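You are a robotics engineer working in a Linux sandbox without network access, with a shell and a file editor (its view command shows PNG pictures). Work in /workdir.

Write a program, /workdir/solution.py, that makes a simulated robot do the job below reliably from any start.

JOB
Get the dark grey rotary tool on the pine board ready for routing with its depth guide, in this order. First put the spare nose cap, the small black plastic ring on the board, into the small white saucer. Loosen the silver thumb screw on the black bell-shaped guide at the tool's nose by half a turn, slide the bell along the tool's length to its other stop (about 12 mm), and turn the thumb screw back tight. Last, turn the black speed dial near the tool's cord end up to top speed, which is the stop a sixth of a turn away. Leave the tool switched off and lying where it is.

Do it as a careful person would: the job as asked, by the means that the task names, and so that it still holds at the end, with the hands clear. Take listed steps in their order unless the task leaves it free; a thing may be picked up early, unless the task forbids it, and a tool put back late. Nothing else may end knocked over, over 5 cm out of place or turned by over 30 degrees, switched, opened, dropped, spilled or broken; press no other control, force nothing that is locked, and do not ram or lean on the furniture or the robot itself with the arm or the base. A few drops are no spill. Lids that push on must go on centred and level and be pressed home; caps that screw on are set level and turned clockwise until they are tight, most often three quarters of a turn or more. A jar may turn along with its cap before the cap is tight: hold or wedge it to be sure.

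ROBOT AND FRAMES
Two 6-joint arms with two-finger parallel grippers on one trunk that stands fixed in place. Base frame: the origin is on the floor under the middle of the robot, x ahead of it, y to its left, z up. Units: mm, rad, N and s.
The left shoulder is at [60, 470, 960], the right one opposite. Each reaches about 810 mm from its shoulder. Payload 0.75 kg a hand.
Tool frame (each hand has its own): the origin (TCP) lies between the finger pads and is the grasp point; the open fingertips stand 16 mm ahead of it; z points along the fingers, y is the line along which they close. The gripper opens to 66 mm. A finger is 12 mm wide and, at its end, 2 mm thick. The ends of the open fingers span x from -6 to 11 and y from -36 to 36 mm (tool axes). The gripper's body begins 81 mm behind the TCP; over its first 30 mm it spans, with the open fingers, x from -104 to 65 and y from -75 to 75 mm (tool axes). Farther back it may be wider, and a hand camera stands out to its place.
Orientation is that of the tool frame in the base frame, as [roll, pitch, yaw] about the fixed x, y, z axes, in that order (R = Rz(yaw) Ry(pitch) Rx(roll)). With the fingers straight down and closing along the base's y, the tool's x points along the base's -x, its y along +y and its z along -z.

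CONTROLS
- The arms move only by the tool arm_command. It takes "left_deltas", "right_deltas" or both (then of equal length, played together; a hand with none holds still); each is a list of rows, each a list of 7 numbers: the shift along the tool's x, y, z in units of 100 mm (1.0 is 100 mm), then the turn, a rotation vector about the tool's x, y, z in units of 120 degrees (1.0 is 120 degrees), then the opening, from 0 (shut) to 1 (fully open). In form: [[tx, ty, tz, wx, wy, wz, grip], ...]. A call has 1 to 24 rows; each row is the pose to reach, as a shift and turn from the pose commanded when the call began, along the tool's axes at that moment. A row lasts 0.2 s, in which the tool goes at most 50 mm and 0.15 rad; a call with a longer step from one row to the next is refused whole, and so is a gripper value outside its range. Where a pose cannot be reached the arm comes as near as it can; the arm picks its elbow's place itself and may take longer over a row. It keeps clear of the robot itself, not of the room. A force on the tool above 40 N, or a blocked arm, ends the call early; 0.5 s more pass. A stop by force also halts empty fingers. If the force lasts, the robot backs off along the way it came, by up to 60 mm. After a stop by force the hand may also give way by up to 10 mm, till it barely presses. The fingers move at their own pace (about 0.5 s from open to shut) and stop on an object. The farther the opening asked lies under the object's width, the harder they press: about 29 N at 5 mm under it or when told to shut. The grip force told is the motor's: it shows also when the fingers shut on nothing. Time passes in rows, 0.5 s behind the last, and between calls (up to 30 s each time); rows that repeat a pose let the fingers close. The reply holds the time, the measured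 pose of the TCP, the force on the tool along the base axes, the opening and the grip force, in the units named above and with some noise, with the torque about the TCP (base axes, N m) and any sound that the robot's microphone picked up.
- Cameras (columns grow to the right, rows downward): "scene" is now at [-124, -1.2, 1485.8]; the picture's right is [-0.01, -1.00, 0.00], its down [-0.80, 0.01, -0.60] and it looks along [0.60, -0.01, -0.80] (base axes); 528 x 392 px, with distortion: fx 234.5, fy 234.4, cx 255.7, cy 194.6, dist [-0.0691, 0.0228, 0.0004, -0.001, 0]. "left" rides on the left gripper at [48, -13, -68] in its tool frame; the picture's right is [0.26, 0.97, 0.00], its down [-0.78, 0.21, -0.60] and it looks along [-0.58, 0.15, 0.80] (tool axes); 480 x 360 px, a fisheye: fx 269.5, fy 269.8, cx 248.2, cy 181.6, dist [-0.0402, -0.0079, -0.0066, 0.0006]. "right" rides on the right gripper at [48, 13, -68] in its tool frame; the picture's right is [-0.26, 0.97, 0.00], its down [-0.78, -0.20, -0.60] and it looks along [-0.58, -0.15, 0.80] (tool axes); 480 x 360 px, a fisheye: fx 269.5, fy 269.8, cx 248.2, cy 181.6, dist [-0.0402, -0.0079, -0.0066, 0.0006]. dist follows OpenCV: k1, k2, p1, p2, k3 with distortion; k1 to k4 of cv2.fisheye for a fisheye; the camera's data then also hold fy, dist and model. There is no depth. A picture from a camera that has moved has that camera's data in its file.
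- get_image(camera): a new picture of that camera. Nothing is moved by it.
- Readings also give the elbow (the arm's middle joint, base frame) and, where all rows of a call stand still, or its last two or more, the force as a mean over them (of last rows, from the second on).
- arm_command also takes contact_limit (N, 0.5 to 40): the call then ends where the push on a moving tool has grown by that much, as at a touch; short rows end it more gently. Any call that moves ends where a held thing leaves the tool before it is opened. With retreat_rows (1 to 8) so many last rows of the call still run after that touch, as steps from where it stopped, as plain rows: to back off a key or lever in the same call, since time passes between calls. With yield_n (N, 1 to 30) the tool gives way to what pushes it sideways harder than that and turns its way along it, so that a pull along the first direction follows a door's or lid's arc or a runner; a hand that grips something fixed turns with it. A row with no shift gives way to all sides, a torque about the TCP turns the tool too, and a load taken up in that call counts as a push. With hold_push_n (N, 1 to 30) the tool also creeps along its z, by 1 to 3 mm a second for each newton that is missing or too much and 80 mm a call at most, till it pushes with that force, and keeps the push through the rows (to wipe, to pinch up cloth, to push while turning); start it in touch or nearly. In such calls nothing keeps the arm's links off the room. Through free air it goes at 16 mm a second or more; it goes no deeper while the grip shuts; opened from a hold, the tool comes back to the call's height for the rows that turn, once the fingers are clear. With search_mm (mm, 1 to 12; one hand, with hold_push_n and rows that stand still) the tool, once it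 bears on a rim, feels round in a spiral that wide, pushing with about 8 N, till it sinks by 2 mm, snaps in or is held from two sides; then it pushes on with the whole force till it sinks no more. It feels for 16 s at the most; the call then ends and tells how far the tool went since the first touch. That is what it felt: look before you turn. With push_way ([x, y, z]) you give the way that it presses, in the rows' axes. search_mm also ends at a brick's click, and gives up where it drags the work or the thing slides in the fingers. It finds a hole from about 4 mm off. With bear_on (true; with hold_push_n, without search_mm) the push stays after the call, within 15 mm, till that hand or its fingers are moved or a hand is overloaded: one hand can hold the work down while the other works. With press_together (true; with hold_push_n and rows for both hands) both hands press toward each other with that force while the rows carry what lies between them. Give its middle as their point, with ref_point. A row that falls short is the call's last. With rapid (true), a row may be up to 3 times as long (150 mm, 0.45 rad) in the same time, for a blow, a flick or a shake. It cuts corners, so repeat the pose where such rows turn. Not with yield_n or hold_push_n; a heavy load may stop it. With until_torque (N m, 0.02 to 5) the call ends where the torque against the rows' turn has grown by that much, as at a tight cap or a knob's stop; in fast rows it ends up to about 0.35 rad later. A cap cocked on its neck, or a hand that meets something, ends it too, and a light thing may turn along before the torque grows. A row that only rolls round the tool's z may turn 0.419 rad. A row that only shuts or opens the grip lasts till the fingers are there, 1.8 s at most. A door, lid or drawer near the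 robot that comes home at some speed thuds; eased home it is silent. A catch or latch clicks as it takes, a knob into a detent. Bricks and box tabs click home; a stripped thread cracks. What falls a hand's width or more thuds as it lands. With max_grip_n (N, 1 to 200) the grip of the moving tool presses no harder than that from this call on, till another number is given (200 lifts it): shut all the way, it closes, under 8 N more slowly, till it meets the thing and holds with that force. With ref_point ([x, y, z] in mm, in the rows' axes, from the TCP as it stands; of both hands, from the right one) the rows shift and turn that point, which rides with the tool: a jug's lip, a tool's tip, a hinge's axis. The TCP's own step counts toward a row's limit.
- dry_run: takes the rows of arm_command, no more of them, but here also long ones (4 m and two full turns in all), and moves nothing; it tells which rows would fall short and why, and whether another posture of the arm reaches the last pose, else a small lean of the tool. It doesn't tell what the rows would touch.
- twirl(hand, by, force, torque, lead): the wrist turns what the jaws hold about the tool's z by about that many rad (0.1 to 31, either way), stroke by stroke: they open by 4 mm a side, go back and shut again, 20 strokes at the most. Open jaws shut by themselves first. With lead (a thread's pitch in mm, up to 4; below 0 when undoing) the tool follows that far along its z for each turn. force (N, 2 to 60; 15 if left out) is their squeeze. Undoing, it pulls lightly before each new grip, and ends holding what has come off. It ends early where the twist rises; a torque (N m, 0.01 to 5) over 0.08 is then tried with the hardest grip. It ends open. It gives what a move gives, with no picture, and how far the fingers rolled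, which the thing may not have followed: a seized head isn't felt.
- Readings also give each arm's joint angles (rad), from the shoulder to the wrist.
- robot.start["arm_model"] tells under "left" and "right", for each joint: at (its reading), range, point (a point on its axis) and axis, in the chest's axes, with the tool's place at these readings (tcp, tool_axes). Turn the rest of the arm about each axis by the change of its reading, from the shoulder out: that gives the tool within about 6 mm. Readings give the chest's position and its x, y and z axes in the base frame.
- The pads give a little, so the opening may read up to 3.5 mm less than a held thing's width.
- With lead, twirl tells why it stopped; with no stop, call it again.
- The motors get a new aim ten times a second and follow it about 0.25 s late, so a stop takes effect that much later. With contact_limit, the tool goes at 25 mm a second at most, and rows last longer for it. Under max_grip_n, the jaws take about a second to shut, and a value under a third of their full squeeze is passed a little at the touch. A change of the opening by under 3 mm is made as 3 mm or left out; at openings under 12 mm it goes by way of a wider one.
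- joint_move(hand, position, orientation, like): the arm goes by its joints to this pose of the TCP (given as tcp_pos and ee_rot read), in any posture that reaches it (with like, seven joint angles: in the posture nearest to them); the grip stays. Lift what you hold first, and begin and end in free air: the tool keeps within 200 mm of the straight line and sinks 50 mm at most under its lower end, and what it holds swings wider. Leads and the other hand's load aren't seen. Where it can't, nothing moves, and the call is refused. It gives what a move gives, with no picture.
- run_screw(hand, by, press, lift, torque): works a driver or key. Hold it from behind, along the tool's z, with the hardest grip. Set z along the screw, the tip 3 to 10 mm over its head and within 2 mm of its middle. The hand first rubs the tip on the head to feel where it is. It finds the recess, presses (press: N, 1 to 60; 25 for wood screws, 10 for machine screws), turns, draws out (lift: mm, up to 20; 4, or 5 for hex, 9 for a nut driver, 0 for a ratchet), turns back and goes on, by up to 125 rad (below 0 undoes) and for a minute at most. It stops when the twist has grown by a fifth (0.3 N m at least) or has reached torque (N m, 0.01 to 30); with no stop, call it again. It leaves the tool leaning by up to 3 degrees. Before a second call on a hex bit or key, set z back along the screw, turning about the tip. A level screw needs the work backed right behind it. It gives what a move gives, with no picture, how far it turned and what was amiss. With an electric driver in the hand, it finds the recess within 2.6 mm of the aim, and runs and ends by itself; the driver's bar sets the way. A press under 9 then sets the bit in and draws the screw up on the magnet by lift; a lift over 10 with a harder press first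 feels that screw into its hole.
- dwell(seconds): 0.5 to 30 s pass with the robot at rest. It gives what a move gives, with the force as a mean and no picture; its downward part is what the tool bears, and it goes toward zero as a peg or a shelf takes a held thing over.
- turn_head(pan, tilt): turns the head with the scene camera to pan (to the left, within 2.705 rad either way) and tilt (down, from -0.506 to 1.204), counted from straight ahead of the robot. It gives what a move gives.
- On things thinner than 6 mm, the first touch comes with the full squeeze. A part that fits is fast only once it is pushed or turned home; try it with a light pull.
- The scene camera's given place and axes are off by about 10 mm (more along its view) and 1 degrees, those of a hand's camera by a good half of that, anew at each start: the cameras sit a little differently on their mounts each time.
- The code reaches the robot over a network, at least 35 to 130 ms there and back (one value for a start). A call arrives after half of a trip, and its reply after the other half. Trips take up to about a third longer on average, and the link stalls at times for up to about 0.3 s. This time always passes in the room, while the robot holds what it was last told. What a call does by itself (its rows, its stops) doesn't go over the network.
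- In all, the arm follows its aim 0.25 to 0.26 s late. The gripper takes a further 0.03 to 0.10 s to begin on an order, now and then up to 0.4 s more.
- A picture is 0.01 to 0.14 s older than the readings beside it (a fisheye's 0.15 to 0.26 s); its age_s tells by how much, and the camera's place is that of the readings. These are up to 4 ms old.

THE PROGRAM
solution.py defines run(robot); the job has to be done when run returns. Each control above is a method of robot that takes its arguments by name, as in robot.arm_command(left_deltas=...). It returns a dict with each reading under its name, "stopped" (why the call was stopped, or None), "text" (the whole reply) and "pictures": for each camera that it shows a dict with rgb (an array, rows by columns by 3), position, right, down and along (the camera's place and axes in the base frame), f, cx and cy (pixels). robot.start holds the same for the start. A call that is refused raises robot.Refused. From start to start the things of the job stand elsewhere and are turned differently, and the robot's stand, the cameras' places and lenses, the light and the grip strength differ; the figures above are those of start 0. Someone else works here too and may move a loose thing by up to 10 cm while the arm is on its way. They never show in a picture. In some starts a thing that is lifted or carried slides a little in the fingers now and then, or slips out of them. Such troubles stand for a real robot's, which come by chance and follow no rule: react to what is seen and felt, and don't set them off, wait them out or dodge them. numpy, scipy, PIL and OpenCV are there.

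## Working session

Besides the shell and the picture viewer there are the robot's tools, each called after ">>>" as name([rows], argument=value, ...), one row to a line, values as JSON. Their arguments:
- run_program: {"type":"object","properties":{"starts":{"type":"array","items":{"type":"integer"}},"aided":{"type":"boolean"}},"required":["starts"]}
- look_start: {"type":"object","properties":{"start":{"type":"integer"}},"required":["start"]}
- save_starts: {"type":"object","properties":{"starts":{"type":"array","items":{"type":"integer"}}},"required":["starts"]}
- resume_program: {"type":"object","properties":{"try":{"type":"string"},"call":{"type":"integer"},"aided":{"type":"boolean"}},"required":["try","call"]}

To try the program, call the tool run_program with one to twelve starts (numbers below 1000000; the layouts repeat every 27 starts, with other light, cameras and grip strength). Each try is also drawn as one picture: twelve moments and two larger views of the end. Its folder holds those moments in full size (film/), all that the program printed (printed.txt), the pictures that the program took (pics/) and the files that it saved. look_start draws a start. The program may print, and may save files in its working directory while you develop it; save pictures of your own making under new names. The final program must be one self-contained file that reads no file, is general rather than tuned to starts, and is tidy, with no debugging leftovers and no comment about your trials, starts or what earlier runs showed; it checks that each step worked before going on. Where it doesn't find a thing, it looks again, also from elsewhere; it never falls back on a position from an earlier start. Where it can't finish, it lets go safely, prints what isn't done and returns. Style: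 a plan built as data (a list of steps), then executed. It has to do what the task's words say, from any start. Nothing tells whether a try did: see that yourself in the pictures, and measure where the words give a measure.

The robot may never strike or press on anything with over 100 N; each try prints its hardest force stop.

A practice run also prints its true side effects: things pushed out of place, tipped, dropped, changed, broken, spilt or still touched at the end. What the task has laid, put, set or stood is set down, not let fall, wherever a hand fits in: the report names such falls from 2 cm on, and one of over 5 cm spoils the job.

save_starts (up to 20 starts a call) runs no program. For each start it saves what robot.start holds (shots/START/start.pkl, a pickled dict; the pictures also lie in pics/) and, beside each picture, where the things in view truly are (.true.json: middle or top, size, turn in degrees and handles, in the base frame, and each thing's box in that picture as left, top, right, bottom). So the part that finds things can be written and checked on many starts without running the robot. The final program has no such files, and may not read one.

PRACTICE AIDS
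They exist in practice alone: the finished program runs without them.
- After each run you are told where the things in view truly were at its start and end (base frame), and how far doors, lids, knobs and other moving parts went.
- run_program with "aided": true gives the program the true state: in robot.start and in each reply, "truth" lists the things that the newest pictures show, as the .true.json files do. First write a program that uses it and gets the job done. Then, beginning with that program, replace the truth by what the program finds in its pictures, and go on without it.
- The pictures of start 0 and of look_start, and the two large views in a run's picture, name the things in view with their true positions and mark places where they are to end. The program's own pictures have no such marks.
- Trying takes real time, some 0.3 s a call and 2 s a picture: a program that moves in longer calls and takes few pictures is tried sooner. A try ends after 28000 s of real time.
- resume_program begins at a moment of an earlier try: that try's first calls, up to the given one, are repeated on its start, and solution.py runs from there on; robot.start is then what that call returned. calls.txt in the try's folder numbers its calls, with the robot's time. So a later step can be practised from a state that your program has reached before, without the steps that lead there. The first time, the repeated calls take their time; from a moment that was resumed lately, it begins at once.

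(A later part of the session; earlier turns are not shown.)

```bash
cd /workdir && ls && wc -l *.py && cat geo.py vis.py
```

```text
an2.py
arm.py
ba.py
base.py
build.py
cam.py
crop.py
dev.py
e1.py
e2.py
e3.py
e4.py
e5.py
e6.py
e7.py
e8.py
find.py
fingfit.py
geo.py
h1.py
h2.py
h3.py
hand.py
job.py
k1.py
kin.py
last.sh
mk.sh
mont.py
o1.py
o2.py
o3.py
o4.py
ov.py
pics
rig.py
runs
shapes.py
shapes_old.py
shots
sl.py
solution.py
start0
t.py
tab.py
tf.py
tl.py
toolG.pkl
toolfit.py
v
vis.py
    14 an2.py
   219 arm.py
    40 ba.py
    42 base.py
     7 build.py
    18 cam.py
    15 crop.py
    32 dev.py
    18 e1.py
    16 e2.py
    44 e3.py
    54 e4.py
    51 e5.py
    23 e6.py
    24 e7.py
    22 e8.py
    95 find.py
    66 fingfit.py
    60 geo.py
    11 h1.py
     6 h2.py
    10 h3.py
    49 hand.py
   201 job.py
    27 k1.py
    32 kin.py
    14 mont.py
     6 o1.py
    12 o2.py
     8 o3.py
    11 o4.py
    16 ov.py
    55 rig.py
   139 shapes.py
   136 shapes_old.py
    10 sl.py
   890 solution.py
    16 t.py
    10 tab.py
    20 tf.py
     7 tl.py
   100 toolfit.py
   194 vis.py
  2840 total
import cv2
import numpy as np
from scipy.spatial.transform import Rotation

UP = np.array([0.0, 0.0, 1.0])


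def unit(v):
    v = np.asarray(v, float)
    return v / (np.linalg.norm(v, axis=-1, keepdims=True) + 1e-12)


def turn(vector):
    """Rotation matrix of a rotation vector."""
    return cv2.Rodrigues(np.asarray(vector, float))[0]


def turn_vector(matrix):
    return Rotation.from_matrix(matrix).as_rotvec()


def frame(axes=np.eye(3), origin=(0, 0, 0)):
    """A 4 x 4 pose."""
    pose = np.eye(4)
    pose[:3, :3], pose[:3, 3] = axes, origin
    return pose


def invert(pose):
    return frame(pose[:3, :3].T, -pose[:3, :3].T @ pose[:3, 3])


def carry(pose, points):
    """Points given in a pose's frame, in the frame that the pose is given in."""
    return np.asarray(points, float) @ pose[:3, :3].T + pose[:3, 3]


def nudge(x):
    """The pose of a shift x[:3] and a turn x[3:6]."""
    return frame(turn(x[3:6]), x[:3])


def wrap(angle):
    return (angle + np.pi) % (2 * np.pi) - np.pi


def compass(vector):
    return np.arctan2(vector[1], vector[0])


def heading(angle):
    return np.stack([np.cos(angle), np.sin(angle), 0 * angle], -1)


def compass_rose(count):
    return heading(np.arange(count) * 2 * np.pi / count)


def grid(*axes):
    return np.stack(np.meshgrid(*axes, indexing="ij"), -1).reshape(-1, len(axes))
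from geo import *


class Picture:
    """A camera picture with its lens model and the camera's pose as it is read."""

    def __init__(self, data, rgb=None):
        self.rgb = np.asarray(data["rgb"] if rgb is None else rgb, np.float32)
        self.focal = np.array([data["f"], data["fy"]])
        self.centre = np.array([data["cx"], data["cy"]])
        self.dist = np.asarray(data["dist"], float)
        self.fisheye = data["model"] == "fisheye"
        axes = Rotation.from_matrix(np.c_[data["right"], data["down"], data["along"]])
        self.pose = frame(axes.as_matrix(), data["position"])
        self.size = np.array(self.rgb.shape[1::-1])
        self.hidden = np.zeros(self.rgb.shape[:2], np.uint8)
        smooth = cv2.GaussianBlur(self.rgb, (0, 0), 0.7)
        self.red, self.blue, self.grey = smooth[..., 0].copy(), smooth[..., 2].copy(), smooth.mean(2)
        self.warmth = (smooth[..., 0] - smooth[..., 2]) / (self.grey + 20)

    def project(self, points):
        """Pixels of points given in the camera's frame."""
        xy, depth, k = points[..., :2], points[..., 2:], self.dist
        if self.fisheye:
            radius = np.linalg.norm(xy, axis=-1, keepdims=True) + 1e-9
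            angle = np.minimum(np.arctan2(radius, depth), 1.35)
            flat = xy / radius * angle * np.polyval([k[3], k[2], k[1], k[0], 1], angle ** 2)
        else:
            flat = xy / np.maximum(depth, 1.0)
            r2 = np.minimum((flat ** 2).sum(-1, keepdims=True), 4.0)
            skew = np.array([k[3], k[2]])
            flat = flat * (np.polyval([k[4], k[1], k[0], 1], r2) + 2 * (flat @ skew)[..., None]) + r2 * skew
        return flat * self.focal + self.centre

    def shows(self, pixels, margin=4):
        inside = ((pixels > margin) & (pixels < self.size - 1 - margin)).all(-1)
        inside &= self.sample(self.hidden, pixels) == 0
        if self.fisheye:
            inside &= np.linalg.norm(pixels - self.centre, axis=-1) < 262 - margin
        return inside

    @staticmethod
    def sample(image, pixels):
        rows = pixels.reshape(len(pixels), -1, 2).astype(np.float32)
        values = cv2.remap(image, rows, None, cv2.INTER_LINEAR, borderMode=cv2.BORDER_REPLICATE)
        return values.reshape(pixels.shape[:-1] + image.shape[2:])


DARK, BRIGHT, EITHER, ORANGE, STRIPE = range(5)


class Outline:
    """Points on a thing's edges: where they are, the edge's way, and what is inside it."""

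    def __init__(self):
        self.parts = []

    def add(self, name, kind, points, ways, seen=True):
        count = len(points)
        self.parts.append((points, np.broadcast_to(ways, points.shape), np.full(count, kind),
                           np.full(count, name, object), np.broadcast_to(seen, count)))

    def line(self, name, kind, a, b, count, seen=True):
        a, b = np.array(a, float), np.array(b, float)
        self.add(name, kind, a + (b - a) * (np.arange(count)[:, None] + 0.5) / count, unit(b - a), seen)

    def circle(self, name, kind, centre, radius, count, seen=True):
        """A level circle, seen from above."""
        out = compass_rose(count)
        self.add(name, kind, np.asarray(centre) + radius * out, np.cross(UP, out), seen)

    def close(self):
        self.points, self.ways, self.kinds, self.names, self.seen = map(np.concatenate, zip(*self.parts))
        return self

    def in_sight(self):
        return self.seen


def in_picture(picture, view, outline):
    """Pixels and outward normals of an outline; the inside lies left of the edge's way."""
    pixels = picture.project(carry(view, outline.points))
    way = unit(picture.project(carry(view, outline.points + 0.1 * outline.ways)) - pixels)
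    return pixels, np.c_[-way[:, 1], way[:, 0]]


def edge_response(picture, spots, normals, kind):
    normal = normals[:, None]
    along = normal[..., ::-1] * [1, -1]

    def at(image, offset):
        return sum(picture.sample(image, spots + offset * normal + s * along) for s in (-1.2, 1.2)) / 2

    def step(image):
        return 4 * (at(image, 1.0) - at(image, -1.0)) / ((at(image, 3.0) + at(image, -3.0)) / 2 + 20)

    if kind == DARK:
        return step(picture.red)
    if kind == BRIGHT:
        return -step(picture.blue)
    if kind == EITHER:
        return np.maximum(abs(step(picture.red)), abs(step(picture.blue)))
    if kind == ORANGE:
        return 4 * (at(picture.warmth, -1.5) - at(picture.warmth, 1.5))
    return 2 * (2 * at(picture.warmth, 0) - at(picture.warmth, -4) - at(picture.warmth, 4))


def edge_strength(picture, spots, normals, kinds):
    """How well each spot (points x candidates x 2) looks like its kind of edge; about 1 is clear."""
    strength = np.zeros(spots.shape[:2])
    for kind in set(kinds):
        chosen = kinds == kind
        strength[chosen] = edge_response(picture, spots[chosen], normals[chosen], kind)
    return np.maximum(strength, 0)


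def find_edges(picture, pixels, normals, kinds, reach):
    """Offset along each normal of the best edge near it, and that edge's strength."""
    offsets = np.arange(-1.5 * reach - 1, 1.5 * reach + 1.01, 0.5)
    strength = edge_strength(picture, pixels[:, None] + offsets[:, None] * normals[:, None], normals, kinds)
    before, here, after = strength[:, :-2], strength[:, 1:-1], strength[:, 2:]
    peaks = np.tanh(here) * (here >= before) * (here > after)
    best = (peaks * np.exp(-0.5 * (offsets[1:-1] / reach) ** 2)).argmax(1)
    rows = np.arange(len(best))
    a, b, c = before[rows, best], here[rows, best], after[rows, best]
    fine = np.clip(0.25 * (a - c) / np.minimum(a - 2 * b + c, -1e-6), -0.25, 0.25)
    return offsets[best + 1] + fine, peaks[rows, best]


class Fit:
    """A model's parameters, moved till its outline lies on the edges of a picture.

    model(x) gives the thing's pose in the camera's frame and its outline.
    spread tells how far each parameter is expected to lie from its guess.
    """

    def __init__(self, picture, model, guess, spread):
        self.picture, self.model = picture, model
        self.guess, self.spread = np.array(guess, float), np.array(spread, float)
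        self.x, self.score, self.met = self.guess.copy(), 0.0, None

    def look(self):
        view, self.outline = self.model(self.x)
        self.pixels, self.normals = in_picture(self.picture, view, self.outline)
        self.used = self.outline.in_sight() & self.picture.shows(self.pixels)
        return self.used.sum() >= 8

    def slopes(self, which=slice(None)):
        """Pixels of shift per spread of each parameter: points x 2 x parameters."""
        columns = []
        for step in np.diag(self.spread * 0.01)[which]:
            view, outline = self.model(self.x + step)
            columns.append((self.picture.project(carry(view, outline.points)) - self.pixels)[self.used] / 0.01)
        return np.stack(columns, -1)

    def search(self, steps, which=(0, 1, 2)):
        """Tries steps of some parameters and takes the one that meets most edges."""
        if self.look():
            which = list(which)
            shifts = self.slopes(which) @ (steps / self.spread[which]).T
            spots = self.pixels[self.used][:, None] + shifts.transpose(0, 2, 1)
            strength = edge_strength(self.picture, spots, self.normals[self.used], self.outline.kinds[self.used])
            scores = np.tanh(strength).mean(0)
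            self.x[which] += steps[scores.argmax()]
            self.score = scores.max()
        return self

    def refine(self, reaches=(6, 4, 3, 2, 2, 1.5)):
        self.met = None
        for reach in reaches:
            if not self.look():
                return self
            normals = self.normals[self.used]
            offsets, strength = find_edges(self.picture, self.pixels[self.used], normals,
                                           self.outline.kinds[self.used], reach)
            slopes = np.einsum("ni,nip->np", normals, self.slopes())
            prior = (self.guess - self.x) / self.spread
            step = np.zeros(len(prior))
            for _ in range(4):
                miss = offsets - slopes @ step
                weight = 0.4 * strength ** 2 / (1 + (2.5 * miss / reach) ** 2) ** 2
                weighted = slopes.T * weight
                step = np.linalg.solve(weighted @ slopes + np.eye(len(prior)), weighted @ offsets + prior)
            self.x += step * self.spread
        self.names = self.outline.names[self.used]
        self.met = (abs(miss) < 1.3) & (strength > 0.2)
        return self

    def share(self, *names):
        """The share of the named edges' visible points that were met in the picture."""
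        if self.met is None:
            return 0.0
        chosen = np.isin(self.names, names) if names else np.ones(len(self.met), bool)
        return self.met[chosen].sum() / max(chosen.sum(), 6)
```

```bash
cd /workdir && cat hand.py shapes.py
```

```text
from vis import *

FINGER_TIP = 15.7


def nominal_mount(side):
    """The hand camera's pose in the tool frame, as it is built."""
    s = 1 if side == "left" else -1
    axes = np.array([[0.2569 * s, 0.9664, 0], [-0.7757, 0.2061 * s, -0.5965], [-0.5764, 0.1533 * s, 0.8027]])
    return frame(Rotation.from_matrix(axes.T).as_matrix(), [48, -13 * s, -68])


def finger_corners(gap, s):
    """The outline of one finger as the hand camera sees it, round its end."""
    return np.array([[19.2, 21.6, -34], [9, 1.25, FINGER_TIP], [9, -0.25, FINGER_TIP],
                     [-1, -0.25, FINGER_TIP], [-21.6, 5.15, -44]]) * [1, s, 1] + [0, s * gap / 2, 0]


def finger_outline(gap):
    outline = Outline()
    for s in (-1, 1):
        corners = finger_corners(gap, s)
        for name, first, count in (("side", 0, 25), ("tip", 2, 12), ("side", 3, 25)):
            a, b = corners[[first, first + 1]][::s]
            margin = 1.5 * unit(b - a)
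            outline.line(name, DARK, a + margin, b - margin, count)
    return outline.close()


def fit_mount(picture, side, gap):
    outline = finger_outline(gap)
    fit = Fit(picture, lambda x: (invert(nominal_mount(side) @ nudge(x)), outline),
              np.zeros(6), [3.5, 3.5, 6, 0.007, 0.007, 0.007])
    across = np.arange(-12, 12.1, 1.0)
    fit.search(grid(across, across, np.arange(-18, 18.1, 2.0))).refine()
    return nominal_mount(side) @ nudge(fit.x), fit


def finger_mask(picture, mount, gap):
    """The part of a hand camera's picture that its own fingers cover."""
    mask = np.zeros(picture.grey.shape, np.uint8)
    for s in (-1, 1):
        c = finger_corners(gap, s)
        c[0], c[4] = c[1] + 1.45 * (c[0] - c[1]), c[3] + 1.6 * (c[4] - c[3])
        edge = np.concatenate([np.linspace(a, b, 12) for a, b in zip(c, c[1:])])
        pixels = picture.project(carry(invert(mount), edge))
        border = [[pixels[-1, 0], 900], [2000 * s, 900], [2000 * s, pixels[0, 1]]]
        cv2.fillPoly(mask, [np.int32(np.r_[pixels, border])], 1)
    return cv2.dilate(mask, np.ones((9, 9), np.uint8))
from hand import *

# The rotary tool's own frame: x along its axis toward the nose, z toward the side with the
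# controls, the origin on the axis under the thumb screw while the bell is at its rear stop.
NOSE = np.array([1.0, 0.0, 0.0])
BELL_TRAVEL = 12.0
AXIS_HEIGHT, AXIS_SLOPE = 30.0, 0.03
# Profiles and lines round the axis: x, radius.
BODY = np.array([[-182, 10.0], [-178, 17.9], [-172, 22.2], [-162, 24.2], [-150, 24.9], [-135, 25.2], [-120, 25.4],
                 [-105, 25.1], [-90, 24.5], [-80, 24.4], [-70, 23.2], [-60, 19.8], [-50, 17.5], [-39, 16.4]])
NECK = np.array([[-37, 15.8], [-19, 15.4], [-18, 16.6], [-9.6, 16.8]])
BELL = np.array([[-9.1, 18.5], [8.1, 18.9], [29.9, 28.1], [30, 32.0], [34.1, 31.5]])
SEAMS = np.array([[-37.9, 16.2], [-18.5, 16.3], [-9.6, 15.6]])
STRIPE_RING, BELL_MOUTH = np.array([-79.8, 24.5]), np.array([34.1, 21.8])
# Upright round controls: x, radius, foot, top.
SCREW = np.array([0, 7.3, 27.0, 32.7])
BUTTON = np.array([-29.5, 4.1, 15, 18.9])
DIAL = np.array([-146.0, 10.2, 23.6, 34.7])
# Level rectangles: front, back, half width, height. The switch is the one at "off".
SWITCH, BOSS = np.array([-103.7, -120.0, 6.8, 26.0]), np.array([13.3, -6.9, 5.7, 23.6])
DIAL_MARK = np.array([[-129.5, 0, 25.6], [-133.5, 0, 25.6]])


def inside_tool(points, slide):
    x, y, z = np.moveaxis(points, -1, 0)
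    body = np.interp(x, *np.r_[[[-210, 4], [-183, 7]], BODY, NECK, [[-7, 14], [8, 14]]].T, left=0, right=0)
    inside = np.hypot(y, z) < np.maximum(body, np.interp(x - slide, *BELL.T, left=0, right=0))
    for centre, radius, _, top in (SCREW + [slide, 0, 0, 0], DIAL):
        inside |= (np.hypot(x - centre, y) < radius) & (z > 0) & (z < top)
    return inside


def add_contour(outline, name, eye, points, ways, outward):
    """Adds points of a dark thing's contour, with their ways turned so that the inside is opposite to outward."""
    flip = (np.cross(ways, eye - points) * outward).sum(1, keepdims=True) < 0
    outline.add(name, DARK, points, np.where(flip, -ways, ways))


def add_flanks(outline, name, eye, profile, count):
    """The two sides, as seen from the eye, of a body turned about the x axis."""
    share = (np.arange(count)[:, None, None] + 0.5) / count
    run = np.diff(profile, axis=0)
    x, radius = (profile[:-1] + share * run).reshape(-1, 2).T
    slope = np.tile(run[:, 1] / run[:, 0], count)
    half = np.arccos(np.clip((radius - slope * (x - eye[0])) / np.hypot(*eye[1:]), -1, 1))
    for angle in np.arctan2(eye[2], eye[1]) + np.array([-half, half]):
        out = np.c_[0 * x, np.cos(angle), np.sin(angle)]
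        add_contour(outline, name, eye, x[:, None] * NOSE + radius[:, None] * out,
                    unit(NOSE + slope[:, None] * out), out)


def add_rectangle(outline, name, kind, front, back, half, height):
    corners = [(front, half, height), (back, half, height), (back, -half, height), (front, -half, height)]
    for k in range(4):
        outline.line(name, kind, corners[k - 1], corners[k], 5)


def tool_outline(eye, slide):
    """The rotary tool's edges as seen from a point in its own frame, with the bell slid out by slide."""
    outline, bell = Outline(), BELL + [slide, 0]
    for profile, count in ((BODY, 3), (NECK[:2], 5), (NECK[2:], 2)):
        add_flanks(outline, "body", eye, profile, count)
    add_flanks(outline, "bell", eye, bell[:3], 5)
    out = np.roll(compass_rose(40), 1, axis=1)
    ways, near = np.cross(NOSE, out), out @ unit(eye * [0, 1, 1]) > 0.55
    for x, radius in bell[3:]:
        add_contour(outline, "bell", eye, x * NOSE + radius * out, ways, out)
    contours = sum(len(part[0]) for part in outline.parts)
    rings = [("body", STRIPE, STRIPE_RING, near), *(("neck", EITHER, seam, near) for seam in SEAMS),
             ("bell", EITHER, bell[0], near), ("bell", EITHER, bell[-1], near),
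             ("bell", EITHER, BELL_MOUTH + [slide, 0], eye[0] > BELL_MOUTH[0] + 25)]
    for name, kind, (x, radius), seen in rings:
        outline.add(name, kind, x * NOSE + radius * out, ways, seen)
    for name, (x, radius, foot, top) in (("screw", SCREW + [slide, 0, 0, 0]), ("dial", DIAL)):
        outline.circle(name, EITHER, [x, 0, top], radius, 32)
        outline.circle(name, EITHER, [x, 0, foot], radius, 24)
    outline.circle("neck", BRIGHT, [BUTTON[0], 0, BUTTON[3]], BUTTON[1], 12)
    outline.line("dial", STRIPE, *DIAL_MARK, 4)
    add_rectangle(outline, "switch", ORANGE, *SWITCH)
    add_rectangle(outline, "bell", EITHER, *BOSS + [slide, slide, 0, 0])
    outline.close()

    def in_sight():
        sight = unit(eye - outline.points)
        spots = outline.points + 0.7 * unit(np.cross(outline.ways, sight))
        spots[contours:] = outline.points[contours:] + 0.3 * UP
        steps = np.r_[-np.arange(1, 60, 2.5), np.arange(2, 60, 2.5)]
        blocked = inside_tool(spots[:, None] + steps[:, None] * sight[:, None], slide)
        blocked[contours:, steps < 0] = False
        return outline.seen & ~blocked.any(1)

    outline.in_sight = in_sight
    return outline


def shifted_view(view, pivot, x):
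    """A thing's pose in the camera's frame, turned by x[3:6] about a point of it and shifted by x[:3]."""
    return frame(origin=x[:3]) @ view @ frame(turn(x[3:6]), pivot) @ frame(origin=-pivot)


def fit_tool(picture, pose, slides, pivot, doubt, swings=(0,), sliding=False):
    """Fits the rotary tool to a picture: the fit, the tool's pose and the bell's slide.

    The pose is guessed to within doubt (mm) at pivot; each of slides and swings is tried as a beginning.
    """
    view = invert(picture.pose) @ pose

    def model(x):
        moved = shifted_view(view, pivot, x)
        return moved, tool_outline(invert(moved)[:3, 3], x[6])

    across = np.linspace(-2 * doubt, 2 * doubt, int(3 * doubt) | 1)
    steps = grid(across, across, [-doubt, 0, doubt])
    spread = [doubt] * 3 + [min(0.007 * doubt, 0.06)] * 3 + [2 if sliding else 0.01]
    fits = [Fit(picture, model, [0] * 5 + [swing, slide], spread).search(steps) for swing in swings for slide in slides]
    reaches = (12, 8, 6, 4) * (doubt > 4) + (5, 3, 2, 1.5)
    fit = max((fit.refine(reaches) for fit in sorted(fits, key=lambda fit: -fit.score)[:3]), key=Fit.share)
    return fit, picture.pose @ model(fit.x)[0], fit.x[6]


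def dial_face(picture, pose):
    """The pale figures on top of the speed dial, redrawn as seen from straight above."""
    steps = np.arange(-12, 12.1, 0.25)
    places = grid(steps, steps, [0]).reshape(len(steps), -1, 3)
    pixels = picture.project(carry(invert(picture.pose) @ pose, places + [DIAL[0], 0, DIAL[3]]))
    face = np.log(picture.sample(picture.grey, pixels) + 10)
    figures = cv2.morphologyEx(face, cv2.MORPH_TOPHAT, np.ones((9, 9), np.uint8))
    figures = np.minimum(figures, np.percentile(figures, 95)) * (np.linalg.norm(places, axis=-1) < DIAL[1] - 0.7)
    return np.float32(figures - cv2.GaussianBlur(figures, (0, 0), 5))


def face_turn(before, after):
    """By how much a face has turned counter-clockwise, or None where the two do not match."""
    middle, matches = (len(before) - 1) / 2, {}
    for degrees in range(-20, 100, 2):
        turned = cv2.warpAffine(before, cv2.getRotationMatrix2D((middle, middle), degrees, 1), before.shape)
        matches[degrees] = cv2.matchTemplate(after, turned[10:-10, 10:-10], cv2.TM_CCOEFF_NORMED).max()
    best = max(matches, key=matches.get)
    return np.radians(best) if matches[best] > 0.45 else None
```

```bash
cd /workdir && cat find.py arm.py
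```

```text
from shapes import *


SC=[]
class Overhead:
    """A picture redrawn as the map of a level plane, reach mm round a centre."""

    def __init__(self, picture, centre, reach, cell):
        steps = np.arange(-reach, reach + 0.1, cell)
        self.cell, self.places = cell, centre + grid(steps, steps, [0]).reshape(len(steps), -1, 3)
        pixels = picture.project(carry(invert(picture.pose), self.places))
        blur = 0.4 * cell * picture.focal[0] / np.linalg.norm(centre - picture.pose[:3, 3])
        rgb = np.log(picture.sample(cv2.GaussianBlur(picture.rgb, (0, 0), blur), pixels) + 8)
        rgb[~picture.shows(pixels)] = np.nan
        red, _, blue = np.moveaxis(rgb, -1, 0)
        self.white, self.black, self.cold = 2 * blue - red, blue - 2 * red, blue - red

    def contrast(self, image, insides, outsides):
        """For each cell, how clearly (up to 1) the image is higher at the inside offsets than at the outside ones."""
        offsets = np.round(np.stack([insides, outsides], 1)[..., :2] / self.cell).astype(int)
        pad, size = abs(offsets).max(), len(image)
        padded = np.pad(image, pad, constant_values=np.nan)
        total, seen = np.zeros((2, size, size), np.float32)
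        for (i, j), (k, l) in offsets + pad:
            step = 2 * np.tanh(2.5 * np.maximum(padded[i:i + size, j:j + size] - padded[k:k + size, l:l + size], 0)) - 1
            total += np.nan_to_num(step)
            seen += np.isfinite(step)
        return total / np.maximum(seen, 0.6 * len(offsets))

    def peaks(self, scores, least, apart):
        """The cells of the best few separate scores."""
        scores, cells = scores.copy(), []
        while len(cells) < 4 and scores.max() > least:
            cells.append(np.unravel_index(scores.argmax(), scores.shape))
            SC.append(round(float(scores.max()),2))
            scores[np.linalg.norm(self.places - self.places[cells[-1]], axis=-1) < apart] = 0
        return cells


def tool_candidates(picture, centre, reach):
    """Likely poses of the rotary tool, best first, with its axis in the level of centre."""
    plan, middle = Overhead(picture, centre, reach + 130, 4), -75 * NOSE
    x = np.array([-165, -140, -115, -90, -55, -42, -30, -15, 22, 30.0])
    radius = np.interp(x, *np.r_[BODY, NECK, BELL].T)
    insides = np.r_[np.c_[x, 0.6 * radius], np.c_[x, -0.6 * radius], [[-170, 12], [-170, -12], [24, 15], [24, -15]]]
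    outsides = np.r_[np.c_[x, 1.4 * radius + 7], np.c_[x, -1.4 * radius - 7], [[-200, 20], [-200, -20], [56, 15], [56, -15]]]
    insides, outsides = (np.c_[points, 0 * points[:, 0]] - middle for points in (insides, outsides))
    turns = [turn(angle * UP) for angle in np.arange(48) * np.pi / 24]
    scores = np.array([plan.contrast(plan.black, insides @ axes.T, outsides @ axes.T) for axes in turns])
    poses = []
    for cell in plan.peaks(scores.max(0), 0.1, 130):
        best = scores[(slice(None), *cell)].argmax()
        for axes in (turns[best], turns[best - 24]):
            axes = axes @ turn([0, -AXIS_SLOPE, 0])
            poses.append(frame(axes, plan.places[cell] - axes @ middle - AXIS_SLOPE * middle[0] * UP))
    return poses


class Round:
    """A round thing that stands on the board. Its place is the middle of its top."""

    def __init__(self, name, colour, height, radii, circles):
        self.name, self.colour, self.height, self.radii = name, colour, height, radii
        self.outline = Outline()
        for kind, radius, below in circles:
            self.outline.circle(name, kind, -below * UP, radius, 48)
        self.outline.close()

    def candidates(self, picture, centre, reach):
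        """Likely places, best first, in the level of centre."""
        inner, outer = self.radii
        plan = Overhead(picture, centre, reach + outer, 2)
        scores = plan.contrast(getattr(plan, self.colour), inner * compass_rose(24), outer * compass_rose(24))
        scores[np.linalg.norm(plan.places - centre, axis=-1) > reach] = 0
        return [plan.places[cell] for cell in plan.peaks(scores, 0.1, 1.5 * outer)]

    def measure(self, picture, place, doubt):
        """The thing's exact place near a guessed one whose height is known to within doubt; None if it isn't there."""
        view = invert(picture.pose) @ frame(origin=place)
        ray = unit(view[:3, 3])
        side = unit(np.cross([0, 1, 0], ray))
        shifts = np.c_[side, np.cross(ray, side), ray]

        def model(x):
            return frame(origin=shifts @ x[:3]) @ view @ frame(turn([x[3], x[4], 0])), self.outline

        across = np.linspace(-0.3, 0.3, 25) * self.radii[1]
        steps = grid(across, across, np.linspace(-2 * doubt, 2 * doubt, 9))
        fit = Fit(picture, model, np.zeros(5), [8, 8, doubt, 0.04, 0.04]).search(steps).search(steps / 3).refine()
        self.fit = fit
        return (picture.pose @ model(fit.x)[0])[:3, 3] if fit.share() > 0.6 and fit.met.sum() > 14 else None


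CAP = Round("nose cap", "black", 13.5, (9, 21), [(DARK, 13.65, 2.5), (EITHER, 9.1, 0)])
SAUCER = Round("saucer", "white", 30.0, (33, 52), [(BRIGHT, 42.0, 0.5)])
from find import *

JOINTS = [0, 1, 3, 4, 5, 6]
ROW_TURN = np.radians(120)
FULL_GAP = 66.0
STRAIGHTEST_ELBOW = 0.36


class Trouble(Exception):
    """A step could not be done."""


class Chain:
    """One arm's kinematics, from the model that the robot gives."""

    def __init__(self, start, side):
        model = start["arm_model"][side]
        chest = frame(Rotation.from_matrix(np.array(start["chest axes"]).T).as_matrix(), start["chest position"])
        self.home, self.limits = np.array(model["at"])[JOINTS], np.array(model["range"])[JOINTS]
        self.limits = self.limits + [0.06, -0.06]
        self.limits[2, 0] = STRAIGHTEST_ELBOW
        self.points = carry(chest, np.array(model["point"])[JOINTS])
        self.axes = unit(np.array(model["axis"])[JOINTS]) @ chest[:3, :3].T
        self.tool = chest @ frame(Rotation.from_matrix(np.array(model["tool_axes"]).T).as_matrix(), model["tcp"])
        self.shoulder = self.points[1]

    def solve(self, q):
        """The tool's pose at these joint angles, and its Jacobian."""
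        pose, axes, points = np.eye(4), [], []
        for axis, point, angle in zip(self.axes, self.points, q - self.home):
            axes.append(pose[:3, :3] @ axis)
            points.append(carry(pose, point))
            rotation = turn(axis * angle)
            pose = pose @ frame(rotation, point - rotation @ point)
        pose = pose @ self.tool
        return pose, np.r_[np.cross(axes, pose[:3, 3] - points).T, np.transpose(axes)]

    def pose(self, q):
        return self.solve(q)[0]

    def joints(self, pose, q, bounded=True):
        """Joint angles near q for a pose, and by how much (mm) they miss it."""
        q, scale = np.array(q, float), np.array([1, 1, 1, 200, 200, 200.0])
        for _ in range(40):
            now, jacobian = self.solve(q)
            miss = np.r_[pose[:3, 3] - now[:3, 3], turn_vector(pose[:3, :3] @ now[:3, :3].T)] * scale
            if np.linalg.norm(miss) < 0.01:
                break
            jacobian = jacobian * scale[:, None]
            step = np.linalg.solve(jacobian.T @ jacobian + 4 * np.eye(6), jacobian.T @ miss)
            q += step * min(1, 0.3 / abs(step).max())
            if bounded:
                q = np.clip(q, *self.limits.T)
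        return q, np.linalg.norm(miss)

    def finely(self, q, own, place, across):
        """Joint angles that put a point of the hand at a place and close the fingers along across.

        The shoulder, which sticks and jumps, stays as it is; the hand pitches a little instead.
        """
        q, free = np.array(q, float), [0, 2, 3, 4, 5]
        for _ in range(6):
            pose, jacobian = self.solve(q)
            lever, closing = pose[:3, :3] @ own, pose[:3, 1]
            slopes = np.r_[jacobian[:3] + np.cross(jacobian[3:].T, lever).T,
                           100 * np.cross(jacobian[3:].T, closing).T][:, free]
            miss = np.r_[place - pose[:3, 3] - lever, 100 * (across - closing)]
            q[free] += np.linalg.solve(slopes.T @ slopes + 4 * np.eye(5), slopes.T @ miss)
        return q

    def bearing(self, point):
        """The compass direction from the shoulder to a point."""
        return np.arctan2(point[1] - self.shoulder[1], point[0] - self.shoulder[0])

    def reach(self, pose):
        """Joint angles for a pose with the elbow up, or None where it is out of reach."""
        swing = wrap(self.bearing(pose[:3, 3]) - self.bearing(self.tool[:3, 3])) * self.axes[0, 2]
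        q = np.array([self.home[0] + swing, 0.7, 0.9, 0, 1.3, 0])
        rest = self.pose(q)[:3, :3].T @ pose[:3, :3]
        q[5] = np.arctan2(rest[1, 0] - rest[0, 1], rest[0, 0] + rest[1, 1]) * np.sign(self.axes[5] @ self.tool[:3, 2])
        q, miss = self.joints(pose, q)
        return q if miss < 0.5 else None


def hand_axes(facing, lean=0.0, toward=0.0):
    """Fingers down and the camera looking toward facing; then the fingers leaned toward a direction."""
    upright = turn(facing * UP) @ np.diag([-1.0, 1, -1])
    return turn(lean * np.array([np.sin(toward), -np.cos(toward), 0])) @ upright


def hand_at(axes, point, own=(0, 0, FINGER_TIP)):
    """The hand's pose that puts one of its own points, by default between the fingertips, at a place."""
    return frame(axes, np.asarray(point) - axes @ own)


class Arm:
    """One arm, steered by its joints so that their sag and friction can be allowed for."""

    def __init__(self, rig, side):
        self.rig, self.side = rig, side
        self.chain = Chain(rig.robot.start, side)
        self.mount = nominal_mount(side)
        self.opening = 1.0
        self.aim = None

    def reading(self, name):
        return self.rig.state[f"{self.side}_{name}"]

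    @property
    def gap(self):
        return self.reading("finger_gap")

    @property
    def pose(self):
        return frame(Rotation.from_euler("xyz", self.reading("ee_rot")).as_matrix(), self.reading("tcp_pos"))

    @property
    def q(self):
        """The joint angles, from their coarse readings and the finer one of the tool's pose."""
        q, read = np.array(self.reading("joint angles"))[JOINTS], self.pose
        pose, jacobian = self.chain.solve(q)
        weight = np.array([1, 1, 1, 600, 600, 600.0])
        miss = np.r_[read[:3, 3] - pose[:3, 3], turn_vector(read[:3, :3] @ pose[:3, :3].T)] * weight
        jacobian = jacobian * weight[:, None]
        return q + np.linalg.solve(jacobian.T @ jacobian + 400.0 ** 2 * np.eye(6), jacobian.T @ miss)

    def lag(self, q, way):
        """How far the aim has to lead each joint while it turns the given way (-1 to 1)."""
        load = np.linalg.norm((carry(self.chain.pose(q), [0, 0, -150]) - self.chain.shoulder)[:2]) / 540
        sag = np.array([0, -0.023 * load, -0.006, 0, 0.003, 0])
        return sag + way * np.array([0.003, 0.015 * load, 0.004, 0.005, 0.004, 0.005])

    def take_over(self):
        """Gives the arm an absolute aim where it stands, so that the aim is known from here on."""
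        q = self.q
        self.aim = q + self.lag(q, 0)
        pose = self.chain.pose(self.aim)
        self.rig.call("joint_move", hand=self.side, position=pose[:3, 3].tolist(),
                      orientation=Rotation.from_matrix(pose[:3, :3]).as_euler("xyz").tolist(),
                      like=list(self.reading("joint angles")))

    def play(self, aims, **options):
        """Sends joint aims as rows; tells why the robot stopped, if it did."""
        for first in range(0, len(aims), 24):
            batch, base = aims[first:first + 24], invert(self.chain.pose(self.aim))
            steps = [base @ self.chain.pose(aim) for aim in batch]
            rows = [[*(step[:3, 3] / 100).tolist(), *(turn_vector(step[:3, :3]) / ROW_TURN).tolist(),
                     float(self.opening)] for step in steps]
            stopped = self.rig.call("arm_command", **{f"{self.side}_deltas": rows}, **options)["stopped"]
            self.aim = batch[-1].copy()
            if stopped:
                self.take_over()
                return stopped
        return None

    def follow(self, path, rest=1, **options):
        """Leads the joints along a path of joint angles that begins where they stand."""
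        path, aims, way = np.array(path), [], np.zeros(6)
        for before, q in zip(path, path[1:]):
            way = np.where(abs(q - before) > 3e-4, np.sign(q - before), way)
            aims.append(q + self.lag(q, way))
        stopped = self.play(aims + aims[-1:] * rest, **options)
        self.rig.trace(self, path, way)
        return stopped

    def line(self, goal, pace):
        """Joint angles along a straight way of the fingertips to the goal's joint angles."""
        start = self.q
        tips = [carry(self.chain.pose(q), [0, 0, FINGER_TIP]) for q in (start, goal)]
        twist = abs(goal - start)
        count = int(np.ceil(max(np.linalg.norm(tips[1] - tips[0]) / pace,
                                (twist[5] + twist[0] + twist[3] + abs((goal - start)[[1, 2, 4]].sum())) / 0.11, 2)))
        path = [start]
        for share in np.arange(1, count + 1) / count:
            q = start + share * (goal - start)
            wanted = hand_at(self.chain.pose(q)[:3, :3], tips[0] + share * (tips[1] - tips[0]))
            path.append(self.chain.joints(wanted, q)[0])
        return path

    def move(self, pose, pace=22.0, rest=1, **options):
        goal = self.chain.reach(pose)
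        if goal is None:
            raise Trouble(f"the {self.side} hand cannot reach {np.round(pose[:3, 3])}")
        return self.follow(self.line(goal, pace), rest, **options)

    def grip(self, gap, rest=2, **options):
        self.opening = gap / FULL_GAP
        return self.play([self.aim] * rest, **options)

    def glide(self, own, places, acrosses, **options):
        """Leads a point of the hand finely through places, with the fingers closing along acrosses."""
        path = [self.q]
        for place, across in zip(places, acrosses):
            path.append(self.chain.finely(path[-1], own, place, across))
        return self.follow(path, **options)

    def trim(self, own, place, across, within=(0.9, 1.2), tries=8):
        """Corrects the hand in small steps till a point of it is at a place; tells whether it is."""
        before, step, urge = np.zeros(3), np.zeros(6), np.zeros(6)
        for attempt in range(tries + 1):
            q, miss = self.q, place - carry(self.pose, own)
            self.rig.note_miss(miss)
            there = np.hypot(*miss[:2]) < within[0] and abs(miss[2]) < within[1]
            at_ease = abs(self.aim - q - self.lag(q, 0))[1] < 0.007 and across @ self.pose[:3, 1] > 0.9995
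            if there and at_ease or attempt == tries:
                return there
            urge = urge + 0.5 * step if np.linalg.norm(miss - before) < 0.6 else np.zeros(6)
            step, before = self.chain.finely(q, own, carry(self.chain.pose(q), own) + miss, across) - q, miss
            aim = q + step + urge + self.lag(q, np.clip(step / 0.003, -1, 1))
            count = 2 + int(abs(aim - self.aim).max() / 0.05)
            self.play([*np.linspace(self.aim, aim, count + 1)[1:], aim])

    def look(self):
        reply = self.rig.robot.get_image(camera=self.side)
        self.rig.keep(self, reply)
        picture = Picture(reply["pictures"][self.side])
        picture.pose = self.pose @ self.mount
        picture.hidden = finger_mask(picture, self.mount, self.gap)
        return picture
```

```bash
cd /workdir && cat dev.py job.py build.py mk.sh last.sh
```

```text
from arm import *
import pickle
np.set_printoptions(precision=1,suppress=True,linewidth=200)
class Rig:
    def __init__(self, robot):
        self.robot, self.state = robot, robot.start
        self.left, self.right = Arm(self, "left"), Arm(self, "right")
        self.pics=[]; self.hist=[]; self.lags=[]; self.T={}
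        self.note(robot.start)
    def note(self,r):
        for t in r.get('truth',[]): self.T[t['name']]=t
    def call(self, name, **arguments):
        self.state = getattr(self.robot, name)(**arguments)
        if self.state['stopped']: print('   STOPPED',self.state['stopped'])
        for k in self.state:
            if 'sound' in k or 'hear' in k: print('   ',k,self.state[k])
        self.note(self.state)
        self.hist.append((name,self.state['time_s'],[(a.q,np.array(a.reading('joint angles'))[JOINTS],a.pose,None if a.aim is None else a.aim.copy()) for a in(self.left,self.right)]))
        return self.state
    def note_miss(self,m): print(' m',m.round(1),end='')
    def trace(self,arm,path,way): self.lags.append((arm.side,path,way,arm.aim.copy(),arm.q))
    def keep(self,arm,reply):
        self.note(reply); self.pics.append([arm.side,dict(reply['pictures'][arm.side]),arm.pose,arm.mount,arm.gap,dict(self.T),None])
    def save(self): pickle.dump((self.pics,self.lags,self.hist),open('log.pkl','wb'))
    def tr(self,tag=''):
        self.call('dwell',seconds=0.5) if 0 else None
        g=lambda n,k:self.T.get(n,{}).get(k)
        ii=lambda v: v and ' '.join('%d'%x for x in v)
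        print('>',tag,'t',self.state['time_s'],'| screw',g('depth guide thumb screw','now'),ii(g('depth guide thumb screw','centre')),'roll',(g('depth guide thumb screw','axis') or [0])[0],'bell',g('depth guide bell','now'),'dial',g('rotary tool speed dial','now'),'tool',ii(g('rotary tool','centre')),g('rotary tool','yaw'))
def true_tool(rig):
    c=np.array(rig.T['rotary tool']['centre']); a=np.radians(rig.T['rotary tool']['yaw']+90)
    R=turn(a*UP)@turn([0,-AXIS_SLOPE,0]); return frame(R,c+R@[110,0,0])
from dev import *

SCREW = np.array([0, 0, 30.0])
PINCH = np.array([3.5, 0, FINGER_TIP - 2.2])


def compass(v):
    return np.arctan2(v[1], v[0])


def heading(angle):
    return np.array([np.cos(angle), np.sin(angle), 0])


def least_lean(arm, point, axes_at, own=(0, 0, FINGER_TIP), first=0, elbow=0.8):
    """The first of the hand's orientations, leaned more and more, that reaches a point with the elbow bent."""
    for lean in np.radians(np.arange(first, 60.0)):
        q = arm.chain.reach(hand_at(axes_at(lean), point, own))
        if q is not None and q[2] > elbow:
            print('   lean',arm.side,np.degrees(lean).round())
            return axes_at(lean)
    raise Trouble(f"the {arm.side} hand cannot reach {np.round(point)}")


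def upright(arm, point, facing=None, own=(0, 0, FINGER_TIP)):
    bearing = arm.chain.bearing(point)
    return least_lean(arm, point, lambda lean: hand_axes(bearing if facing is None else facing, lean, bearing), own)


class Job:
    def __init__(self, rig):
        self.rig, self.left, self.right = rig, rig.left, rig.right
        self.tool, self.slide = true_tool(rig), 0.0

    def spot(self, own):
        return carry(self.tool, own)

    @property
    def dial(self):
        return np.array([DIAL_X - self.slide, 0, 30.5])

    def see(self, arm, pivot=SCREW, doubt=3, sliding=False):
        picture = arm.look()
        view = invert(picture.pose) @ self.tool
        fit = fit_tool(picture, view, self.slide, pivot, doubt, sliding=sliding)
        if fit.share() < 0.6:
            print('  lost', fit.share())
            wide = fit_tool(picture, view, self.slide, pivot, 12, np.radians(np.arange(-15, 16, 3)), sliding)
            wide = fit_tool(picture, wide.model(wide.x)[0], wide.x[6], pivot, 5, sliding=sliding)
            fit = max(fit, wide, key=Fit.share)
        self.tool, self.slide = picture.pose @ fit.model(fit.x)[0], fit.x[6]
        self.rig.pics[-1][6]=(self.tool,self.slide,np.array(pivot))
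        k=carry(invert(arm.pose)@self.tool,pivot)
        tips=carry(invert(self.tool)@arm.pose,[[x,s*arm.gap/2,FINGER_TIP] for x in(-1,9) for s in (-1,1)])[:,2]
        print('\n  see',len(self.rig.pics)-1,arm.side[0],'d %.1f %.1f sl %.1f sh %.2f %.2f'%(np.linalg.norm(fit.x[:3]),np.degrees(np.linalg.norm(fit.x[3:6])),fit.x[6],fit.share(),fit.share('screw')),'in',k,'gap',arm.gap,'tip %.1f'%tips.min())
        return picture

    def calibrate(self, arm):
        S, P = self.spot(SCREW), []
        back = heading(arm.chain.bearing(S))
        for off in (-60 * back + 130 * UP, -40 * back + 100 * UP, -10 * back + 80 * UP):
            arm.move(hand_at(upright(arm, S + off), S + off), rest=2)
            P.append(arm.look())
        pic = Picture(self.rig.pics[-1][1], np.max([p.rgb for p in P], 0))
        arm.mount, f = fit_mount(pic, arm.side, arm.gap)
        print('mount', f.x, f.share())

    def park(self, arm):
        s = 1 if arm.side == "left" else -1
        pose = arm.pose
        pose[:3, 3] -= 50 * unit(pose[:3, 2] - UP)
        arm.move(pose, pace=10)
        place = np.array([380, 330 * s, 980])
        arm.move(hand_at(upright(arm, place), place))

    def come_to(self, arm, part, axes, own, gap):
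        arm.opening = gap / FULL_GAP
        way = unit(UP - axes[:, 2])
        for height, pace, doubt in ((55, 22, 10), (25, 8, 5), (11, 4, 3)):
            arm.move(hand_at(axes, self.spot(part) + height * way, own), pace, rest=2)
            self.see(arm, part, doubt)
        arm.move(hand_at(axes, self.spot(part) + 2 * UP, own), pace=2)
        self.see(arm, part)

    def hold_tool(self):
        arm, body, own = self.left, np.array([-125, 0, 0.0]), np.array([3, 0, 5.0])
        nose = compass(self.tool[:3, 0])
        axes = least_lean(arm, self.spot(body), lambda lean: hand_axes(nose + np.pi, lean, nose), own, first=25)
        arm.opening = 1.0
        for height, pace, doubt in ((95, 22, 10), (50, 10, 5), (0, 5, 4)):
            arm.move(hand_at(axes, self.spot(body) + height * UP, own), pace, rest=2)
            self.see(arm, body, doubt)
        arm.trim(own, self.spot(body), axes[:, 1], (1.2, 3))
        self.rig.tr('before hold')
        arm.grip(0, rest=3, max_grip_n=25)
        self.see(arm, body)
        self.rig.tr('held gap %.1f'%arm.gap)
        self.kept = self.tool

    def let_go_of_tool(self):
        arm = self.left
        arm.grip(66); self.rig.tr('let go')
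        self.tool = self.kept @ frame(origin=self.slide * NOSE)
        pose = arm.pose; pose[2, 3] += 70
        arm.move(pose, pace=8, rest=2)
        self.see(arm, self.dial, 5)


class Knob:
    """A knob on the tool, worked by one hand that swings about the knob's axis."""

    def __init__(self, job, arm, part, width, first):
        self.job, self.arm, self.part, self.width = job, arm, part, width
        bearing = arm.chain.bearing(self.place)
        axes = least_lean(arm, self.place, lambda lean: hand_axes(bearing, lean, bearing), PINCH, first, 0.75)
        self.own = PINCH + [3 * np.linalg.norm(axes[:2, 2]), 0, 0]
        self.middle = axes[:, 1]
        job.come_to(arm, part, axes, self.own, width + 15)

    @property
    def place(self):
        return self.job.spot(self.part)

    def across(self, angle):
        axis = self.job.tool[:3, 2]
        return turn(axis * angle) @ unit(self.middle - axis * (self.middle @ axis))

    @property
    def angle(self):
        closing, middle = self.arm.pose[:3, 1], self.across(0)
        return np.arctan2(np.cross(middle, closing) @ self.job.tool[:3, 2], middle @ closing)

    def swing(self, angle, first, last, **options):
        count = int(max(abs(angle - self.angle) / 0.06, np.linalg.norm(last - first))) + 2
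        acrosses = [self.across(a) for a in np.linspace(self.angle, angle, count + 1)[1:]]
        return self.arm.glide(self.own, np.linspace(first, last, count + 1)[1:], acrosses, **options)

    def go_to(self, angle):
        if abs(angle - self.angle) > 0.1:
            self.swing(angle, self.place, self.place)
        self.job.see(self.arm, self.part)
        return self.place

    def take(self, angle, force):
        self.go_to(angle)
        self.arm.trim(self.own, self.place, self.across(angle))
        self.arm.grip(0, rest=3, max_grip_n=force)
        self.job.see(self.arm, self.part); self.job.rig.tr('gripped %.0f'%self.arm.reading('grasp_force'))

    def release(self):
        self.arm.grip(self.width + 15)

    def stroke(self, angle, force, pull=0.0, **options):
        end = self.go_to(angle / 2)
        self.take(-angle / 2, force)
        start, ahead, before = carry(self.arm.pose, self.own), pull * self.job.tool[:3, 0], self.angle
        if pull:
            self.swing(self.angle, start, start + ahead)
            self.job.rig.tr('pulled')
        stopped = self.swing(angle / 2, start + ahead, end + ahead, **options)
        self.job.rig.tr('turned %.1f M %s gap %.1f'%(np.degrees(self.angle - before), self.arm.reading('moment')[2],self.arm.gap))
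        self.job.see(self.arm, self.part)
        self.release()

    def leave(self):
        pose = self.arm.pose; pose[:3, 3] += 50 * unit(UP - pose[:3, 2])
        self.arm.move(pose, pace=8, rest=2)


def run(robot):
    rig = Rig(robot)
    try:
        job = Job(rig)
        L, R = rig.left, rig.right
        L.take_over(); R.take_over()
        place = np.array([380, 330, 1000]); L.move(hand_at(upright(L, place), place))
        job.calibrate(R); job.park(R)
        job.calibrate(L); job.see(L, doubt=10)
        job.hold_tool()
        S = job.spot(SCREW) + [-30, -80, 100]; R.move(hand_at(upright(R, S), S), rest=2); job.see(R, doubt=12)
        screw = Knob(job, R, SCREW, 14.8, 25)
        for k in range(5):
            screw.stroke(0.85, 20, until_torque=0.1)
        screw.take(-0.42, 25)
        start, way = carry(R.pose, screw.own), job.tool[:3, 0]
        for k in range(3):
            screw.swing(-0.42, start + 6 * k * way, start + 6 * (k + 1) * way)
            job.see(R, sliding=True); rig.tr('pull')
        screw.release(); job.see(R, sliding=True); rig.tr('let go')
        job.slide = 12.0
        for k in range(5):
            screw.stroke(-0.85, 20, 4.0 * (k < 3), until_torque=0.1)
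        screw.leave(); job.see(R, doubt=5, sliding=True); job.slide = 12.0
        job.park(R)
        job.let_go_of_tool()
        dial = Knob(job, L, job.dial, 21, 0)
        dial.stroke(0.6, 10); dial.stroke(0.6, 10); dial.go_to(0)
        dial.leave(); job.see(L, job.dial, 5)
        job.park(L); rig.tr('end')
    finally:
        rig.save()
import sys,re
out=[]
for f in sys.argv[1:]:
    s=open(f).read()
    s=re.sub(r'^from (geo|vis|hand|shapes|arm|dev|find|job) import \*\n','',s,flags=re.M)
    out.append(s.strip('\n')+'\n')
open('solution.py','w').write('\n\n'.join(out))
python3 build.py geo.py vis.py hand.py shapes.py arm.py dev.py job.py
# usage: last.sh [grep pattern]  - printed.txt of the newest run
d=$(ls -d runs/* | sort | tail -${2:-1})
for r in $d; do echo "== $r"; grep -v '^$' $r/printed.txt | grep -E "${1:-.}" | cut -c1-${3:-170}; done
```

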